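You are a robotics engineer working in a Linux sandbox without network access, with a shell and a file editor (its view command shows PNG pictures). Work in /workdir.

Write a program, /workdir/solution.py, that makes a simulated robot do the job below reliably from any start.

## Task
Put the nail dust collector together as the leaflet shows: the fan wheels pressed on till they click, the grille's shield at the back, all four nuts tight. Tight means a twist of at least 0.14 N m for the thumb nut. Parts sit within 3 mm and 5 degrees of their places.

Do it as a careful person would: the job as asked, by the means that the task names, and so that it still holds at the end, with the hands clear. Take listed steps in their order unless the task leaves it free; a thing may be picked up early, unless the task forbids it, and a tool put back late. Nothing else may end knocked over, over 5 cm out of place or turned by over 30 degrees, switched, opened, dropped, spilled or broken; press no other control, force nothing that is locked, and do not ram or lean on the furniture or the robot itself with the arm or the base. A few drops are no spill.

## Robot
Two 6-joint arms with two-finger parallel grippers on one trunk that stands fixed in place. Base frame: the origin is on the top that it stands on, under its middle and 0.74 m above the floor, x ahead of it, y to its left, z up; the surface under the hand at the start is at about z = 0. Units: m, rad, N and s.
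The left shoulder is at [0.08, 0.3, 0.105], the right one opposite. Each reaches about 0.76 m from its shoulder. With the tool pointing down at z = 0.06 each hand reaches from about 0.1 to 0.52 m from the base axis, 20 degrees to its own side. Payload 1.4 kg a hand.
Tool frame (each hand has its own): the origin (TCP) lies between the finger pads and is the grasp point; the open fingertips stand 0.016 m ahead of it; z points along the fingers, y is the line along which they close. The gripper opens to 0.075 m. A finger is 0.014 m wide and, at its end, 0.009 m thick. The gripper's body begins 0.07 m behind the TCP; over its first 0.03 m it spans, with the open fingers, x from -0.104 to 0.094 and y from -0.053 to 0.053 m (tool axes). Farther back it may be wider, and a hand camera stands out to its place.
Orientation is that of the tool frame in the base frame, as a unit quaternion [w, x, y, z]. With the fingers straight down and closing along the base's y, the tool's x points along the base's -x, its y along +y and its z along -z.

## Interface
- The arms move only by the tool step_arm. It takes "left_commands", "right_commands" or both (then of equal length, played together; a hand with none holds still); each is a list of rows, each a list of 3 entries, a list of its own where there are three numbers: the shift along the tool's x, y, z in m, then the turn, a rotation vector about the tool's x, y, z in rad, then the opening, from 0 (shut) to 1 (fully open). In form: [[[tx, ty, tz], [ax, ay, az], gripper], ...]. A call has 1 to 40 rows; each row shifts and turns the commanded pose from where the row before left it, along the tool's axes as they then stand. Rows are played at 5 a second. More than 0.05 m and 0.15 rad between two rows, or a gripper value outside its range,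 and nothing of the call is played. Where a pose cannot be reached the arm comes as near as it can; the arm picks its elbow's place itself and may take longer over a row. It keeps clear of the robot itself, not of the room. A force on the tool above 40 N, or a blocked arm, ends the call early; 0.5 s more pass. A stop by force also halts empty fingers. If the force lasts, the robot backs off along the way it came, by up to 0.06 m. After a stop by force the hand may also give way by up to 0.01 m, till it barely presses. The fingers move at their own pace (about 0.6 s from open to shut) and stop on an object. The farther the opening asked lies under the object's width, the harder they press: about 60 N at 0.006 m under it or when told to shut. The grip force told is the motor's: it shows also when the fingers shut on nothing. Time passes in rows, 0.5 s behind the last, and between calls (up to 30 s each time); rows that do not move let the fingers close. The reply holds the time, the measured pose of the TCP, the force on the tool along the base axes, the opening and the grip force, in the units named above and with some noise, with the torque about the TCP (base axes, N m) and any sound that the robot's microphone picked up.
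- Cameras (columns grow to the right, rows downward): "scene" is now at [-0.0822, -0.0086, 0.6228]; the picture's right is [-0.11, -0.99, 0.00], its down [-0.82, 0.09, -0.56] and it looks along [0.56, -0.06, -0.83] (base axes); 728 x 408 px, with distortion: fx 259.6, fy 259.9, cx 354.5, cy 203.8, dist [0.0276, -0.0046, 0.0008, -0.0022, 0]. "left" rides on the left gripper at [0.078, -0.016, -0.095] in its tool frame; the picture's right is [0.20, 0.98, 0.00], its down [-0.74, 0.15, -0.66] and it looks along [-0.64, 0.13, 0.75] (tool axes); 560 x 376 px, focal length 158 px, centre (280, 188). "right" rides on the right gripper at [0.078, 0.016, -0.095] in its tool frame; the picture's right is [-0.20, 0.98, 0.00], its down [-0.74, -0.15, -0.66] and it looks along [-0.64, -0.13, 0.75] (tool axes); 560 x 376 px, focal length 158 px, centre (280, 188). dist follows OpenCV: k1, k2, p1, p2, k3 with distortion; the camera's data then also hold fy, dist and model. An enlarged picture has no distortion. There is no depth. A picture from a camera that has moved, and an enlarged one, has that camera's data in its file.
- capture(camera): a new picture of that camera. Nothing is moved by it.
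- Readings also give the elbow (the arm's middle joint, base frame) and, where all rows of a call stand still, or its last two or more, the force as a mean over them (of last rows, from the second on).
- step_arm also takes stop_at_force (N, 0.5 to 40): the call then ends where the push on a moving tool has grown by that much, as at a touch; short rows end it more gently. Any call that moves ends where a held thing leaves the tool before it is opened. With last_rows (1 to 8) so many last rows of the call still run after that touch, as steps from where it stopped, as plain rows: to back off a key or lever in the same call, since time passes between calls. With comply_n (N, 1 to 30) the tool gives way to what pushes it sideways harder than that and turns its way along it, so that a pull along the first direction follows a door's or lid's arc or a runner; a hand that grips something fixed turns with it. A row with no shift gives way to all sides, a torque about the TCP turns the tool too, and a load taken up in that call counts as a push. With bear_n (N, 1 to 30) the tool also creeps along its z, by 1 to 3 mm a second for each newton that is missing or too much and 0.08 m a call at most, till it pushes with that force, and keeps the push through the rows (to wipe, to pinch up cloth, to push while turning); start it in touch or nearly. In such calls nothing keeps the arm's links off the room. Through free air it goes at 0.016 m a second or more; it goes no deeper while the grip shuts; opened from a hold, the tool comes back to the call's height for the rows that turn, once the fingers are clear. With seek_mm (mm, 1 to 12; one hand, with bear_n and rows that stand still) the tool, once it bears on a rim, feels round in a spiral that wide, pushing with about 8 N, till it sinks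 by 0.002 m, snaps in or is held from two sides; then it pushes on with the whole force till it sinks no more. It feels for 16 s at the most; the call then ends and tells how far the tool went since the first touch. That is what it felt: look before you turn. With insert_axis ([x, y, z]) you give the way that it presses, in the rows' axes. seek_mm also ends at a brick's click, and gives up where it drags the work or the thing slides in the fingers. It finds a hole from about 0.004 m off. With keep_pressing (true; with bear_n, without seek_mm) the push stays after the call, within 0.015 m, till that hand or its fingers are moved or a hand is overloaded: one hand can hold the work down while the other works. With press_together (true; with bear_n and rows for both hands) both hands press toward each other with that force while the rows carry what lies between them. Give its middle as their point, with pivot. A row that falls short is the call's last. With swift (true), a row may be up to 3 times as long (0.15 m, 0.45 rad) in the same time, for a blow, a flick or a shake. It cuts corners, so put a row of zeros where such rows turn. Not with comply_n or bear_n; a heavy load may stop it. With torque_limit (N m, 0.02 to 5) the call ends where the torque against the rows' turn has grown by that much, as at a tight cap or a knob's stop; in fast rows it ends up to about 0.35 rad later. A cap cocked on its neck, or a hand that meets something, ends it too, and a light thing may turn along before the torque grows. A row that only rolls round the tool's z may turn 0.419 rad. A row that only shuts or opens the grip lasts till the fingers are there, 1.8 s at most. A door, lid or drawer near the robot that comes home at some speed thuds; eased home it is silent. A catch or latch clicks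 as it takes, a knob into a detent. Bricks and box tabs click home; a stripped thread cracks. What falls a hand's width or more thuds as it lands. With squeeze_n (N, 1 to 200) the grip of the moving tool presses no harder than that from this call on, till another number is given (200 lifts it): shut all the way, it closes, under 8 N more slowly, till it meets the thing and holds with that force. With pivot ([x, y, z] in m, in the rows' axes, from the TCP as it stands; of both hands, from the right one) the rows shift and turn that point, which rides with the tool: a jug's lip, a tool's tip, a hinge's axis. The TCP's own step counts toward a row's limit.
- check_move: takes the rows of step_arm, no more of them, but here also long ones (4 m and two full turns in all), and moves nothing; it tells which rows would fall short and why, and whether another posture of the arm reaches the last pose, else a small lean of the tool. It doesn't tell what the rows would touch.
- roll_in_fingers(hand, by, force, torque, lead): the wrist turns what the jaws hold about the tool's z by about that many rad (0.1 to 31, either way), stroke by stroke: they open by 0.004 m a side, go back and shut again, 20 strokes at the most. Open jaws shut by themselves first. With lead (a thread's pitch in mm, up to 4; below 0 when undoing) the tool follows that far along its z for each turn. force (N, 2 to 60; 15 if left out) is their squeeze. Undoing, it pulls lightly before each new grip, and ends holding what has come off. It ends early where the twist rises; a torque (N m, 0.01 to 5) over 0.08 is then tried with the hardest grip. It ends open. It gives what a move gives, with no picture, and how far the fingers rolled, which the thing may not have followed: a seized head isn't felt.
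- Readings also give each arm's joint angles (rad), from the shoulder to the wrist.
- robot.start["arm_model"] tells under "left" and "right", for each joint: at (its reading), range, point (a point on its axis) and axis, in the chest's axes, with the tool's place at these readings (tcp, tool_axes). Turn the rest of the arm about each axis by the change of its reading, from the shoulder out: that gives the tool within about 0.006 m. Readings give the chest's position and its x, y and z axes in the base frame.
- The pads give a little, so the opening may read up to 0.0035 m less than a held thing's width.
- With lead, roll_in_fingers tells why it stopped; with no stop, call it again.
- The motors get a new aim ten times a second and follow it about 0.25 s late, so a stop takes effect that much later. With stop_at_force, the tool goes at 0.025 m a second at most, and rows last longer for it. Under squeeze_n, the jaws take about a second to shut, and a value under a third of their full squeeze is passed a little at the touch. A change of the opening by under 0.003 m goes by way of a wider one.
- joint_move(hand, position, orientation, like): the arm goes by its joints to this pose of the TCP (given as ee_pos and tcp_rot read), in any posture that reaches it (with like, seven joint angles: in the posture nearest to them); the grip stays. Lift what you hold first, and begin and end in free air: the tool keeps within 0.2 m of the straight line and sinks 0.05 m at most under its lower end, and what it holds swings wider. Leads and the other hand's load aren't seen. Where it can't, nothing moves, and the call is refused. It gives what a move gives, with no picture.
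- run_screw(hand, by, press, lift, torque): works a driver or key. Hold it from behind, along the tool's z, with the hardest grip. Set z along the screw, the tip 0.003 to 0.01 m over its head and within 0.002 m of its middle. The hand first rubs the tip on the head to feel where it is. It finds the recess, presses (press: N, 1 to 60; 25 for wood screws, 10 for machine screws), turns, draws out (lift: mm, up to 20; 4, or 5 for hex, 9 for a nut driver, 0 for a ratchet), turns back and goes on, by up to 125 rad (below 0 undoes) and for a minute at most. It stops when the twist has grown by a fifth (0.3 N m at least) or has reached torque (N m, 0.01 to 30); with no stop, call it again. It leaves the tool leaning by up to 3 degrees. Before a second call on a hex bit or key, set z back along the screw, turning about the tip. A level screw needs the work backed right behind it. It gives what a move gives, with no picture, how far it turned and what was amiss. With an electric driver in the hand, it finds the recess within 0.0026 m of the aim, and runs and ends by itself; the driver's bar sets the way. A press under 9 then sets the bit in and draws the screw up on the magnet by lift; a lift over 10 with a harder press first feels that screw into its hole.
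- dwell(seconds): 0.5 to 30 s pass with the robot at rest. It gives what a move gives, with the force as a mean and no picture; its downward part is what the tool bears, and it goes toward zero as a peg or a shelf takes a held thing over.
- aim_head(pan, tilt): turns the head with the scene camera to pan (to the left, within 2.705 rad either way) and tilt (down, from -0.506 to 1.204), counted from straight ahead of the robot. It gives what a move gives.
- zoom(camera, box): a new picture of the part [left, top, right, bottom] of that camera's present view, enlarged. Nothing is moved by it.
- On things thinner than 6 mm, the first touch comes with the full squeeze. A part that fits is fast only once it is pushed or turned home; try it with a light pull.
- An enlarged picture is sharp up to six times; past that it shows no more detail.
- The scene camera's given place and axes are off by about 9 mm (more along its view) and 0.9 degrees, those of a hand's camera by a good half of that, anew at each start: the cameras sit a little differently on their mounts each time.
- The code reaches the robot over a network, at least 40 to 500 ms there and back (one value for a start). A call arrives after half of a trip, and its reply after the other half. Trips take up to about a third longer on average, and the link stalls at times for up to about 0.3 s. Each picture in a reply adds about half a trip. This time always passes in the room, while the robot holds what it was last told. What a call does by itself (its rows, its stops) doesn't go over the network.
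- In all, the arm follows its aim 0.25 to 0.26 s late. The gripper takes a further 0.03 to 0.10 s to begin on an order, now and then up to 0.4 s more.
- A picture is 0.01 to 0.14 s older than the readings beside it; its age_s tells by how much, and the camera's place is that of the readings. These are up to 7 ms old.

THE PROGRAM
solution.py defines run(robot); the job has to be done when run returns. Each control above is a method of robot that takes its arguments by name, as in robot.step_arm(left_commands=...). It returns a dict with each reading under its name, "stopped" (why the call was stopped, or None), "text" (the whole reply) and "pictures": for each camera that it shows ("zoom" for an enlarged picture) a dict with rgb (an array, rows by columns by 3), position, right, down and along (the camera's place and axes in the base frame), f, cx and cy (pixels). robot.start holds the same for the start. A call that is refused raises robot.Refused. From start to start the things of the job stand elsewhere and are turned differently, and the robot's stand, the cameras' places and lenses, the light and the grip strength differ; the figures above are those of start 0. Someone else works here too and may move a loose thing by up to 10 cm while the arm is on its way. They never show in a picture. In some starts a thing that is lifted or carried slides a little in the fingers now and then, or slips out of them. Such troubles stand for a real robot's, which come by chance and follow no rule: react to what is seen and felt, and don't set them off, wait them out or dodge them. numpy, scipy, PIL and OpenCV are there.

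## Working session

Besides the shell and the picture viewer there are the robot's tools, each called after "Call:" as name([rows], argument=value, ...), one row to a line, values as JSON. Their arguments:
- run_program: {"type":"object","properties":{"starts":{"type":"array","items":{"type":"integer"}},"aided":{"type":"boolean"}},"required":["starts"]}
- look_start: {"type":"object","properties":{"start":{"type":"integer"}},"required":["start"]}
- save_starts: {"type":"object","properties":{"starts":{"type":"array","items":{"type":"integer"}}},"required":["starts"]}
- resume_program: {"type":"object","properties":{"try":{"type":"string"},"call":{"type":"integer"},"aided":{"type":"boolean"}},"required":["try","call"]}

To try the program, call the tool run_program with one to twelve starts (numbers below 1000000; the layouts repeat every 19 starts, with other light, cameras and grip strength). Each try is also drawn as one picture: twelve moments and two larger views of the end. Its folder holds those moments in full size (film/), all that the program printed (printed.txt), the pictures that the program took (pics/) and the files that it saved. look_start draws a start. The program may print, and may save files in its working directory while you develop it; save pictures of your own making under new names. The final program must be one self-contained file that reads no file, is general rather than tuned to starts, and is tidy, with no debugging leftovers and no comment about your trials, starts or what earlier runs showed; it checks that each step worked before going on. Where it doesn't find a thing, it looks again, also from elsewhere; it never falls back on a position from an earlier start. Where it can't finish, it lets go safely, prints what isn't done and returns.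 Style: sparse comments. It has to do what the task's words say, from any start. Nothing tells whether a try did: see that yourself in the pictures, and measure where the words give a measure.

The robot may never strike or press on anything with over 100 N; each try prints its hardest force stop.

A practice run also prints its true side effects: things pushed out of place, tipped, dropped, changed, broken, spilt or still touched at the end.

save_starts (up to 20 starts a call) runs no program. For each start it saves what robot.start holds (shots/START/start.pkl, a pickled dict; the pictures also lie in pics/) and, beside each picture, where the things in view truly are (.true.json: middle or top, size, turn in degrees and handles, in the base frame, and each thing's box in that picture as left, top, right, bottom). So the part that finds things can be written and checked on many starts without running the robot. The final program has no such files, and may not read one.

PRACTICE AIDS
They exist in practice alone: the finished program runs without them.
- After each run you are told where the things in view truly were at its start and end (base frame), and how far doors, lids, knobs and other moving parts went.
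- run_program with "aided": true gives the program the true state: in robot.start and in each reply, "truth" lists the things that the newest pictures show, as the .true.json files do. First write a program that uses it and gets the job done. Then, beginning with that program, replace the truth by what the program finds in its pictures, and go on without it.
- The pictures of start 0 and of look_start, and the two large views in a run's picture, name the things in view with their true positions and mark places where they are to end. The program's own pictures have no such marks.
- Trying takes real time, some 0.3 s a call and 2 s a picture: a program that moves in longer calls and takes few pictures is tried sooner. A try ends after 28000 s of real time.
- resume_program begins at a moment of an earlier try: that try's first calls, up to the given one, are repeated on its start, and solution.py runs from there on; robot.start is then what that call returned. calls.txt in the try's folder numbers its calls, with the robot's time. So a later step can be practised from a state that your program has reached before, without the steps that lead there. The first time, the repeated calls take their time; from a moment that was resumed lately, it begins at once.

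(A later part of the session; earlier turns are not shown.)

```bash
cd /workdir && sed -n 621,1180p solution.py
```

```text
        """Where the controller cuts a move short, its commanded pose no longer matches the aim."""
        miss = np.linalg.norm(untwist(inv(fk(self.aim)) @ fk(self.reading)).reshape(2, 3), axis=1)
        short = np.abs(self.reading - self.aim).max() > .04 and np.any(miss > [.012, .04])
        if short:
            self.resync()
        return short

    def resync(self):
        """Sets the commanded pose to the measured one."""
        self.aim, self.lag = self.reading.copy(), FRICTION * np.sign(RUN_UP)
        T = fk(self.aim)
        turn = rotvec(T[:3, :3])
        angle = np.linalg.norm(turn)
        try:
            self.read(self.robot.joint_move(
                hand='right', position=(T[:3, 3] - STAND).tolist(), like=np.insert(self.aim, 2, 0).tolist(),
                orientation=np.r_[np.cos(angle / 2), unit(turn) * np.sin(angle / 2)].tolist()))
        except self.robot.Refused:
            self.shift(-.02 * UP, stop_at_force=1)

    def follow(self, path, pace=.03, **options):
        """Goes through the postures with about pace metres a row."""
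        knots = np.array([self.aim] + [q - self.error(q) for q in path])
        fine = np.vstack([knots[:1]] + [np.linspace(a, b, int(np.abs(b - a).max() / .1) + 2)[1:]
                                        for a, b in zip(knots, knots[1:])])
        poses = [fk(q) for q in fine]
        steps = np.array([untwist(inv(a) @ b) for a, b in zip(poses, poses[1:])])
        cost = np.max([np.linalg.norm(steps[:, :3], axis=1) / pace,
                       np.linalg.norm(steps[:, 3:], axis=1) / min(.135, 8 * pace),
                       np.abs(np.diff(fine, axis=0)).max(1) / .2], 0)
        time = np.r_[0, np.cumsum(cost + 1e-6)]
        at = np.linspace(0, time[-1], int(time[-1]) + 2)[1:]
        return self.play(np.array([np.interp(at, time, column) for column in fine.T]).T, **options)

    def glide(self, path, **options):
        """One row for each posture after the first, with each joint's aim leading by its friction."""
        aims = path - [self.error(q) for q in path] + FRICTION * np.tanh(np.gradient(path, axis=0) / .002)
        return self.play(aims[1:], **options)

    def shift(self, step, pace=.01, **options):
        """Moves the aim along a straight line, or as nearly so as the joints allow."""
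        count = int(np.linalg.norm(step) / .008) + 1
        path = [self.target]
        for _ in range(count):
            path.append(shifted(path[-1], np.asarray(step) / count))
        return self.follow(path[1:], pace, **options)

    def grip(self, opening, squeeze=200):
        self.opening = opening
        return self.play([self.aim], squeeze_n=squeeze)

    def settle(self, goal, points=((0, 0, 0),), tolerance=.7 * MM, tries=8):
        """Friction stops each joint short of its aim, so it always runs up from the same side and is corrected."""
        want = move(fk(goal), points)
        for attempt in range(tries):
            aim = goal - self.error(goal) - self.lag
            if np.abs(aim + RUN_UP - self.aim).max() > .07:
                self.follow([goal + RUN_UP], .015)
            self.play([aim + RUN_UP * k for k in (.5, 1, 1, 2 / 3, 1 / 3, 0)])
            self.lag = np.clip(self.lag + (self.q - goal) * (.6 if attempt else .9), -.025, .025)
            miss = np.abs((move(self.tool, points) - want) * [1, 1, .5]).max()
            if miss < tolerance * (1 + attempt / 8):
                break
            if attempt == 2 and miss > .004:
                self.resync()
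        return miss

    def look(self, points=None, margin=.015):
        """A hand camera picture, enlarged to take in the given points."""
        camera = self.tool @ self.mount
        box = None
        if points is not None:
            whole = View(self.robot.start['pictures']['right'])
            X = move(inv(camera), points)
            u = whole.project(X)
            rim = (margin * whole.f / np.maximum(X[:, 2:], .03))
            low, high = np.maximum((u - rim).min(0), 0), np.minimum((u + rim).max(0), whole.size)
            half = whole.size / 2 * np.clip(((high - low) / whole.size).max(), 1 / 4.5, 1)
            middle = np.clip((low + high) / 2, half, whole.size - half)
            if half[0] < .42 * whole.size[0]:
                box = np.r_[middle - half, middle + half].tolist()
        if box:
            view = View(self.robot.zoom(camera='right', box=box)['pictures']['zoom'])
        else:
            view = View(self.robot.capture(camera='right')['pictures']['right'])
        view.T = camera
        for side in (-1, 1):
            finger = [(x, side * (self.gap / MM / 2 + y), z)
                      for z, xs, ys in ((18, (-9, 9), (0, 5)), (-20, (-45, 14), (0, 10)), (-66, (-70, 17), (0, 27)))
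                      for x in xs for y in ys]
            view.cover(move(inv(self.mount), np.array(finger) * MM))
        return view


# ---------------------------------------------------------------- the things on the table

# With the shoulder farther back than this, the elbow would near the wall behind the robot.
FARTHEST_BACK = -.7


class Thing:
    def __init__(self, kind, T):
        self.kind, self.shape, self.T = kind, SHAPES[kind], T
        self.seat, self.fast, self.turned, self.stud = None, False, 0., None
        self.doubtful = False

    @property
    def astray(self):
        """Whether it is loose and does not stand level on the table."""
        return self.seat is None and (abs(self.T[2, 3]) > 1e-6 or lean_of(self.T) > .01)

    @property
    def leeway(self):
        """How much wider than the part the fingers open."""
        return .016 if self.astray else .022

    @property
    def middle(self):
        return move(self.T, self.shape.top / 2 * UP)

    def corners(self, T=None):
        x, y = self.shape.half
        box = [(a, b, c) for a in (-x, x) for b in (-y, y) for c in (0, self.shape.top)]
        return move(self.T if T is None else T, box)


class Relief:
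    """Heights over the table, spread sideways by a margin, with headroom over the loose parts."""
    CELL, LOW, SIZE = .002, np.array([-.3, -1.]), np.array([640, 760])

    def __init__(self, things, fixed=None, margin=0., headroom=0.):
        self.map = np.zeros(self.SIZE, np.float32) if fixed is None else fixed.copy()
        for thing in things:
            corners = thing.corners()
            (i, j), (k, m) = self.cell(corners.min(0)), self.cell(corners.max(0)) + 2
            xy = self.LOW + self.CELL * np.stack(np.mgrid[i:k, j:m], -1)
            h = thing.shape.height(move(inv(levelled(thing.T)), np.dstack([xy, 0 * xy[..., 0]]))[..., :2])
            base = thing.T[2, 3] + headroom * (thing.seat is None and thing.kind != 'case')
            patch = self.map[i:k, j:m]
            patch[:] = np.maximum(patch, np.where(h > 0, h + base, 0)[:patch.shape[0], :patch.shape[1]])
        size = 2 * int(round(margin / self.CELL)) + 1
        self.map = cv2.dilate(self.map, cv2.getStructuringElement(cv2.MORPH_ELLIPSE, (size, size)))

    @classmethod
    def cell(cls, P):
        return np.clip(np.rint((P[..., :2] - cls.LOW) / cls.CELL).astype(int), 0, cls.SIZE - 1)

    def at(self, P):
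        i = self.cell(P)
        return self.map[i[..., 0], i[..., 1]]

    def clearance(self, P):
        return (P[..., 2] - self.at(P)).min(-1)


def robot_relief(arm):
    """The arm's own foot, the idle hand and the camera's pole, the last also where the controller takes it to be."""
    q = np.array([1.4, -.1, 2.1, 1.1, 1.57, 0])
    error = (move(fk(q + arm.error(q)), -.085 * UP) - move(fk(q), -.085 * UP) + STAND)[:2]
    foot, heights = FOOT + STAND[:2], np.zeros(Relief.SIZE, np.float32)
    discs = [(foot + [0, y], .04, .012) for y in (-.065, -.03, .03, .065)]
    discs += [((0, 0), .04, .1), (error, .048, .115), (foot, .045, .12), ((0, 0), .025, .7), (error, .03, .7)]
    for xy, radius, height in discs:
        cv2.circle(heights, Relief.cell(np.array(xy))[::-1].tolist(), int(radius / Relief.CELL), height, -1)
    heights[:Relief.cell(np.array([.52, 0]))[0], Relief.cell(np.array([0, .23]))[1]:] = .7
    return heights


def arm_points(q, hand):
    """Points on the hand and the links, and the shoulder's place and axis."""
    T, joints, axes = chain(q)
    links = np.vstack([np.linspace(joints[1], joints[2], 7)[3:], np.linspace(joints[2], joints[3], 6), joints[4:]])
    behind = np.cross(UP, axes[1])
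    around = [axes[1] * a + behind * b - .035 * UP for a, b in ((-.04, 0), (0, -.04), (.04, 0), (0, .04))]
    return np.vstack([move(T, hand), *[links + step for step in around]]), joints[1], axes[1]


def fold(q, hand):
    """How near the hand comes to the upper arm."""
    T, joints, _ = chain(q)
    P, upper_arm = move(T, hand) - joints[1], joints[2] - joints[1]
    return np.linalg.norm(P - np.outer(np.clip(P @ upper_arm / (upper_arm @ upper_arm), 0, 1), upper_arm), axis=1).min()


def plan_travel(start, goal, hand, things, fixed, allows, room=.018):
    """A way between two postures: the shoulder rises over the parts, and it bends round what is tall."""
    low, tight, wide = Relief(things, None, .012), Relief([], fixed, .002), Relief([], fixed, .026)
    lifts, random = np.arange(0, 1.1, .025), np.random.default_rng(0)
    farthest = min(FARTHEST_BACK, start[1], goal[1])

    def risk(P):
        return 9 * (low.clearance(P) < room) + 9 * (tight.clearance(P) < 0) + .3 * (wide.clearance(P) < room)

    def straight(a, b):
        length = max(np.linalg.norm(fk(a)[:3, 3] - fk(b)[:3, 3]) / .015, np.abs(b - a).max() / .08)
        return np.linspace(a, b, int(length) + 2)

    def least_lift(q):
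        P, pivot, axis = arm_points(q, hand)
        turns = np.array([rot(-axis * lift).T for lift in lifts])
        return lifts[np.argmin(lifts + risk((P - pivot) @ turns + pivot))]

    def lifted(line):
        # The shoulder's angle follows the hull of its limits, so the arm rises once and comes down once.
        limit = line[:, 1] - [least_lift(q) for q in line]
        limit = np.minimum(limit, np.minimum(np.r_[limit[1:], limit[-1]], np.r_[limit[0], limit[:-1]]) + .01)
        hull = [0]
        while hull[-1] < len(line) - 1:
            i = hull[-1]
            hull.append(i + 1 + int(np.argmin((limit[i + 1:] - limit[i]) / np.arange(1, len(line) - i))))
        line[:, 1] = np.maximum(np.interp(np.arange(len(line)), hull, limit[hull]), farthest)
        return line

    best = np.inf, np.inf, None
    for attempt in range(40):
        via = start + (goal - start) * random.uniform(-.1, 1.1, 6) + random.normal(size=6) * .007 * attempt
        via = np.clip(via, Q_LOW + .05, Q_HIGH - .05)
        line = lifted(np.vstack([straight(start, via), straight(via, goal)[1:]]) if attempt else straight(start, goal))
        danger = sum(risk(arm_points(q, hand)[0]) + 100 * max(.04 - fold(q, hand), 0) for q in line)
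        if danger + .05 * len(line) < best[0] and danger < 40:
            danger += 12 * (not allows(line))
            best = min(best, (danger + .05 * len(line), danger, line), key=lambda o: o[0])
        if best[1] < .06 * attempt + .01:
            break
    return best[2] if best[1] < 40 else None


# ---------------------------------------------------------------- calibration on the case

DOWN = np.diag([-1., 1, -1])
GOOD = .45


def locate(view, shape, T, spread, span, others=(), enough=.6, rounds=2):
    """Searches span pixels round T (camera frame); returns the best pose, its quality and its information."""
    spread, random = np.asarray(spread, float), np.random.default_rng(0)
    best = T, 0., np.zeros((6, 6))
    for count in (0, 8, 24, 24, 24)[:rounds + 1]:
        guesses = [(T, best[0])[i % 2] @ twist(random.normal(size=6) * spread * 1.2) for i in range(count)] or [T]
        starts = sorted((s for guess in guesses for s in view.search(shape, guess, span, others)), key=lambda s: -s[0])
        for _, start in starts[:2 + count // 8]:
            result = view.fit(shape, start, spread, (8, 5, 3, 2.5), others)
            if best[1] < result[1] < enough:
                result = max(result, view.fit(shape, result[0], spread, (10, 6, 4, 2.5), others), key=lambda r: r[1])
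            best = max(best, result, key=lambda r: r[1])
            if best[1] > enough:
                break
        if best[1] > enough:
            break
    if shape.slatted and spread[0] > MM:
        # One slat looks like the next, so every place along them is tried.
        starts = [best[0] @ flat(x, 0) for x in (inv(best[0]) @ T)[0, 3] + np.arange(-.028, .029, .004)]
        best = max([view.fit(shape, start, spread, (10, 6, 3, 2.5), others) for start in starts] + [best], key=lambda r: r[1])
    return best


class Calibration:
    """Joint offsets (6), camera mount (6) and height of the stand (1), from views of the case on the table.

    The readings are taken to give the true place of the fingertips in the first posture.
    """
    SPREAD = np.r_[np.array([.5, .7, 1.3, 3.2, 1.8, 3]) * DEG, np.array([4, 4, 6]) * MM, [.5 * DEG] * 3, 3 * MM]

    def __init__(self, arm):
        self.arm, self.home = arm, arm.reading
        self.x = np.zeros(13)
        self.stands, self.sights = [], []
        self.apply()

    def apply(self):
        arm = self.arm
        arm.offset, arm.mount = self.x[:6].copy(), CAMERA @ twist(self.x[6:12])
        STAND[:] = (fk(self.home) - fk(self.home + arm.error(self.home)))[:3, 3] + (self.x[12] - 2 * MM) * UP

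    def new_stand(self, T):
        self.stands.append(T)
        self.solve()

    def slopes(self, q, stand):
        tool, points, axes = chain(q)
        T = self.stands[stand]
        seen = inv(tool @ self.arm.mount) @ T
        joints = -adjoint(inv(T)) @ np.c_[np.cross(points, axes), axes].T
        home, points, axes = chain(self.home + self.arm.offset)
        J = np.zeros((6, 13 + 3 * len(self.stands)))
        J[:, :6], J[:, 6:12], J[2, 12] = joints, -adjoint(inv(seen)), -1
        J[:3, :6] += (np.cross(axes, home[:3, 3] - points) @ T[:3, :3]).T
        J[[0, 1, 5], 13 + 3 * stand + np.arange(3)] = 1
        return seen, J, joints @ joints.T * (.06 * DEG) ** 2 + np.diag(np.repeat([.4 * MM, .15 * DEG], 3) ** 2)

    def solve(self):
        prior = np.r_[self.SPREAD, [.012, .012, .04] * len(self.stands)] ** -2
        for _ in range(4):
            H, b = np.diag(prior), prior * np.r_[self.x, np.zeros(3 * len(self.stands))]
            for reading, stand, T, covariance in self.sights:
                seen, J, noise = self.slopes(reading + self.arm.error(reading), stand)
                miss, weight = untwist(inv(T) @ seen), np.linalg.inv(noise + covariance)
                weight /= 1 + miss @ weight @ miss / 40 * (len(self.sights) > 2)
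                H, b = H + J.T @ weight @ J, b + J.T @ weight @ miss
            step = -np.linalg.solve(H, b)
            self.x += step[:13]
            self.stands = [T @ flat(*d) for T, d in zip(self.stands, step[13:].reshape(-1, 3))]
            self.apply()
        self.covariance = np.linalg.inv(H)

    def expect(self, q):
        seen, J, noise = self.slopes(q, len(self.stands) - 1)
        return seen, np.sqrt(np.diag(J @ self.covariance @ J.T + noise))

    def gain(self, q):
        _, J, noise = self.slopes(q, len(self.stands) - 1)
        return np.linalg.slogdet(np.eye(6) + np.linalg.solve(noise, J @ self.covariance @ J.T))[1]

    def add(self, view, others):
        """Returns whether the case was found in the view."""
        seen, spread = self.expect(self.arm.q)
        span = np.clip(3 * spread[:2].max() * view.f / seen[2, 3], 5, 55)
        spread = spread * 1.2 + np.repeat([MM, .3 * DEG], 3)
        T, quality, information = locate(view, SHAPES['case'], seen, spread, span, others, rounds=4)
        if quality > GOOD:
            self.sights.append((self.arm.reading, len(self.stands) - 1, T, np.linalg.inv(information + np.eye(6))))
            self.solve()
        return quality > GOOD


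# ---------------------------------------------------------------- spotting parts by colour and silhouette

SKINS = dict(SHAPES, filter=Shape(*[(x, 0, 3, 84, 8.8) for x in (-38, 38)], *[(0, y, 79, 3, 8.8) for y in (-40.5, 40.5)],
                                  (0, 0, 6.2, 40.3, 20.3)),
             rest=Shape((0, 0, 194, 47, 11), (0, 0, 186, 42, 31)))
TABLE_MIDDLE, TABLE_RADIUS = np.array([.41, -.31]), .54
ONE_WAY = 'case', 'closed', 'grille'
WOOD = np.array([.15, .21])
MERIT = dict(case=.24, closed=.2, grille=.33, rest=.2, guard=.34, filter=.14, wheel=.2, motor=.14, nut=.14)


def ramp(x, low, high):
    return np.clip((x - low) / (high - low), 0, 1)


def disc(radius):
    return cv2.getStructuringElement(cv2.MORPH_ELLIPSE, (2 * int(radius) + 1,) * 2)


def evidence(kind, warm, yellow, dark):
    """How much each pixel looks like the part, from log(R/G), log(G/B) and its darkness against the table."""
    gold = ramp(yellow - warm, .2, .4) * ramp(warm, 0, .1)
    black = ramp(dark, .2, .65) * ramp(-yellow, -.3, -.15) * ramp(warm, -.35, -.2)
    grey = ramp(-yellow - warm, -.3, -.16) * ramp(warm, -.25, -.15) * ramp(yellow, -.2, -.1)
    return {
        'case': lambda: grey,
        'closed': lambda: np.maximum(grey, evidence('grille', warm, yellow, dark)),
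        'motor': lambda: np.maximum(gold, black),
        'gold': lambda: gold,
        'wheel': lambda: ramp(-warm - yellow, .1, .5) * ramp(-yellow, .05, .25),
        'guard': lambda: np.maximum(ramp(dark, .15, .6) * ramp(-yellow, -.35, -.15) * ramp(warm, -.2, -.1),
                                    grey * ramp(dark, 0, .2)),
        'filter': lambda: ramp(-warm, .08, .28) * ramp(yellow, -.2, 0),
        'grille': lambda: ramp(warm - .35 * yellow, .14, .25) * ramp(yellow, -.05, .07),
        'nut': lambda: black,
        'rest': lambda: np.maximum(ramp(warm - yellow, .15, .35) * ramp(-yellow, -.12, -.02), .6 * black),
    }[kind]().astype(np.float32)


def is_wood(warm, yellow, dark):
    return (cv2.blur(yellow - warm, (3, 3)) < .12) & (warm + yellow > .15) & (dark < .6)


def hulls(shape, T):
    circle = np.linspace(0, 2 * np.pi, 20, endpoint=False)
    for p in shape.prisms:
        rim = (np.c_[np.cos(circle), np.sin(circle)] * p[2] if len(p) == 4
               else np.array([[1, 1], [1, -1], [-1, -1], [-1, 1]]) * p[2:4]) / 2 + p[:2]
        yield move(T, np.vstack([np.c_[rim, np.full(len(rim), z)] for z in (0, p[-1])]))


def top_view(view, centre, half, cell, level):
    """The picture laid out on a level plane: places, which of them are seen, and their tints against the wood."""
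    xy = np.asarray(centre) + cell * np.stack(np.mgrid[-half:half + 1, -half:half + 1], -1)
    X = move(inv(view.T), np.dstack([xy, np.full(xy.shape[:2], level)]))
    u = view.project(X)
    known = view.shows(u, 0) & (X[..., 2] > .02)
    warm, yellow, light = np.moveaxis(view.sample(view.tints, u), 2, 0)
    hue = yellow - warm
    wood = known & (np.abs(hue - .075) < .125) & (np.abs(warm - .17) < .15)
    # The carpet is a little yellower than the table round the arm's foot.
    close = wood & (np.linalg.norm(xy - FOOT, axis=2) < .36)
    wood &= hue < (np.median(hue[close]) if close.sum() > 100 else .1) + .05
    if wood.sum() < 100:
        return xy, known, warm, yellow, np.percentile(view.tints[..., 2], 70) - light
    size = 2 * int(.06 / cell) + 1
    share = cv2.blur(wood.astype(np.float32), (size, size))
    local = (cv2.blur(light * wood, (size, size)) + .03 * np.median(light[wood])) / (share + .03)
    return xy, known, warm + WOOD[0] - np.median(warm[wood]), yellow + WOOD[1] - np.median(yellow[wood]), local - light


def shadow(view, shape, T, centre, half, cell, level):
    """The cells of such a top view that a shape covers."""
    eye, covered = view.T[:3, 3], np.zeros((2 * half + 1,) * 2, np.uint8)
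    for P in hulls(shape, T):
        cast = eye[:2] + (P[:, :2] - eye[:2]) * (eye[2] - level) / np.maximum(eye[2] - P[:, 2:], .01)
        corners = ((cast - centre) / cell + half)[:, ::-1] * 16
        cv2.fillConvexPoly(covered, cv2.convexHull(corners.astype(np.int32)), 1, shift=4)
    return covered


def likeness(view, kind, T):
    """How much of a part's silhouette has its colour."""
    plane = T[:2, 3], 100, .002, T[2, 3]
    _, known, *tints = top_view(view, *plane)
    covered = shadow(view, SKINS[kind], T, *plane) * known
    return (evidence(kind, *tints) * covered).sum() / (covered.sum() + 1)


def spot(view, kind, centre, radius, count, yaws=None, floor=0., skins=SKINS):
    """Likely places of an upright part within radius of centre, as (score, pose), the best first."""
    shape = skins[kind]
    cell = np.clip(shape.half.max() / 30, .0015, .005)
    level = floor + shape.prisms[0][-1] * .6
    pad = int((np.hypot(*shape.half) + shape.top + .012) / cell)
    xy, known, *tints = top_view(view, centre, int(radius / cell) + pad, cell, level)
    E = evidence(kind, *tints)
    if kind in ('guard', 'grille', 'wheel', 'closed'):
        E = cv2.morphologyEx(E * known, cv2.MORPH_CLOSE, disc({'wheel': 3, 'guard': 2}.get(kind, 1)))
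    if floor and kind == 'nut':
        E = cv2.morphologyEx(E, cv2.MORPH_OPEN, disc(2))
    E = (E * known).astype(np.float32)
    if yaws is None:
        yaws = [0] if shape.round else np.arange(0, 360 if kind in ONE_WAY else 180, 5) * DEG
    scores = []
    for yaw in yaws:
        inside = shadow(view, shape, flat(*centre, yaw, floor), centre, pad, cell, level)
        around = cv2.dilate(inside, disc(4)) - inside
        template = inside / inside.sum() - around / max(around.sum(), 1) * (2 if kind in ('nut', 'motor') else 1)
        scores.append(cv2.matchTemplate(E, template.astype(np.float32), cv2.TM_CCORR))
    best, turn = np.max(scores, 0), np.argmax(scores, 0)
    xy = xy[pad:-pad, pad:-pad]
    best[np.linalg.norm(xy - centre, axis=2) > radius] = 0
    if not floor:
        glare = (tints[2] < -.1) & (not shape.round)
        wood, seen = (cv2.blur(m.astype(np.float32), (2 * pad + 1,) * 2) for m in (known & (is_wood(*tints) | glare), known))
        best *= ramp(wood / (seen + 1e-3), .05, .25)[pad:-pad, pad:-pad]
    if kind in ('motor', 'nut'):
        gold = cv2.blur(evidence('gold', *tints) * known, (19, 19))[pad:-pad, pad:-pad]
        best *= ramp(gold, .01, .08) if kind == 'motor' else ramp(-gold, -.15, -.05)
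    found = []
    while len(found) < count and best.max() > .15:
        i = np.unravel_index(best.argmax(), best.shape)
        found.append((float(best[i]), flat(*xy[i], yaws[turn[i]], floor)))
        best[np.linalg.norm(xy - xy[i], axis=2) < 1.6 * shape.half.min()] = 0
    return found


def mosaic(tiles, f=1080):
    size = (np.array([1.3, 1.08]) * f).astype(int)
    rgb = np.zeros((size[1], size[0], 3), np.uint8)
    for tile in tiles:
        k = f / tile['f']
        shift = size / 2 - .5 - k * (np.array([tile['cx'], tile['cy']]) - .5)
        cv2.warpAffine(tile['rgb'], np.c_[k * np.eye(2), shift], size.tolist(), rgb, borderMode=cv2.BORDER_TRANSPARENT)
    return View(dict(tiles[0], rgb=rgb, f=f, cx=size[0] / 2, cy=size[1] / 2))


def cover_robot(view, q):
    joints, ball = chain(q)[1], unit(np.random.default_rng(0).normal(size=(60, 3)))
    links = (([*FOOT, 0], joints[1], .04), (joints[1], joints[2], .045), (joints[2], joints[3], .055),
             ([0, 0, 0], [-.06, 0, .3], .058))
    plate = [(FOOT[0] + x, FOOT[1] + y, 0) for x in (-.042, .042) for y in (-.105, .105)]
    for points in [np.vstack([a + ball * radius, b + ball * radius]) for a, b, radius in links] + [plate]:
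        X = move(inv(view.T), points)
        if np.sum(X[:, 2] > .02) > 2:
            view.cover(X[X[:, 2] > .02])


def turned_guesses(view, kind, T):
    """A tall part's silhouette may merge with its neighbours, so other turns follow the likeliest one."""
    for turn in (0, 90, 30, -30, 60, -60):
        for flip in (0, 180) if kind in ONE_WAY else (0,):
            yaws = yaw_of(T) + (turn + flip + np.arange(-14, 15, 2)) * DEG
            found = spot(view, kind, T[:2, 3], .08, 1, yaws)
            yield found[0][1] if found else T


def find(view, kind, centre, radius, count=1, slack=1., lenience=0.):
    """Up to count parts on the table near a place, by colour and then by their edges, as (merit, pose)."""
    shape, camera, found = SHAPES[kind], inv(view.T), []
    spread = np.r_[.008, .008, np.array([.002, .004, .004]) * slack, .001 if shape.round else .06]
    candidates = spot(view, kind, centre, radius, count + 3)
    for score, T in candidates:
        if score < .65 * candidates[:count][-1][0]:
            break
        span = np.clip(shape.half.max() / 4, .008, .03) * view.f / (camera @ T)[2, 3]
        fits = []
        for guess in turned_guesses(view, kind, T) if shape.top > .025 and not shape.round else [T]:
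            fits.append(locate(view, shape, camera @ guess, spread, span, rounds=1 - shape.round))
            T, quality, _ = max(fits, key=lambda fit: fit[1])
            if quality > .55 and (kind not in ONE_WAY or len(fits) % 2 == 0) or score < candidates[0][0] and len(fits) > 1:
                break
        if .25 < quality < .6 and not shape.round:
            again = locate(view, shape, camera @ levelled(view.T @ T), spread, span)
            T, quality = again[:2] if again[1] > quality else (T, quality)
        found.append((score * quality, view.T @ T))
    best = []
    for merit, T in sorted(found, key=lambda f: -f[0]):
        if merit > MERIT[kind] * (1 - lenience) and all(apart(T, other) > 1.6 * shape.half.min() for _, other in best):
            best.append((merit, T))
    return best[:count]


def resting(shape, T, eye, ground):
    """T slid along the line of sight until the part touches what lies under it."""
    slides = np.outer(np.arange(-.1, .12, MM), unit(move(T, shape.top / 2 * UP) - eye))
    return pose(slides[np.argmax(ground.clearance(move(T, shape.skin) + slides[:, None]) < 0)]) @ T


def spot_fallen(view, kind, centre, radius, count, floor):
    """From below, a filter is green all over."""
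    found = [spot(view, kind, centre, radius, count, None, floor, skins) for skins in [SKINS, SHAPES][:1 + (kind == 'filter')]]
    return sum(found, [])


def tumbles(kind):
    """The ways in which a fallen part may be turned about its middle."""
    shape, turns = SHAPES[kind], []
    leans = np.arange(9) * np.pi / 8 if kind in TUMBLERS else np.arange(4) * min(.011 / shape.half.min(), .25)
    for lean in leans:
        count = max(int(14 * np.sin(lean)), 8) if 0 < lean < 3 else 1
        turns += [rot(lean * rot([0, 0, way])[0]) for way in np.arange(count) * 2 * np.pi / count]
    if kind in PLATES:
        back = rot([np.pi - .25, 0, 0] if kind == 'grille' else [0, np.pi - .27, 0])
        turns += [rot([0, 0, yaw * DEG]) @ back for yaw in range(0, 360, 90 if kind == 'filter' else 180)]
    return [pose(shape.top / 2 * UP, R) @ pose(-shape.top / 2 * UP) for R in turns]


def find_fallen(sights, kind, near, ground, likely):
    """How a fallen part lies and how well that matches, from views paired with what may hide it in them."""
    shape = FALLEN[kind]

    def match(view, others, T, slack):
        spread = np.array([.004, .004, .004, .12, .12, .001 if shape.round else .08]) * slack
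        seen, quality, _ = locate(view, shape, inv(view.T) @ T, spread, 15, others, rounds=0)
        # An empty seat has the part's outline too, but not its colour.
        quality *= ramp(likeness(view, kind, view.T @ seen), .3, .5)
        # The longer the edges that a pose explains, the likelier it is.
        length = len(view.visible(shape, seen, others)[0]) * seen[2, 3] / view.f
        return length * (quality - .25) ** (1 if kind in TUMBLERS else 3), quality, view.T @ seen

    guesses = []
    for view, others in sights:
        for _, place in spot_fallen(view, kind, near[:2, 3], .045, 1, max(near[2, 3], MM)):
            fits = [match(view, others, resting(shape, place @ tumble, view.T[:3, 3], ground), 1) for tumble in tumbles(kind)]
            guesses += [T for _, _, T in sorted(fits, key=lambda fit: -fit[0])[:6]]
    best = -np.inf, 0, near
    for T in guesses + [T for T in likely if apart(T, near) < .05]:
        fits = [(0, 0, T)]
        for slack, (view, others) in product((.7, .25), sights):
            fits.append(match(view, others, fits[-1][2], slack))
        score, quality = np.mean([fit[:2] for fit in fits[-len(sights):]], 0)
        best = max(best, (score, quality, fits[-1][2]), key=lambda fit: fit[0])
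    return best[2], best[1]
```

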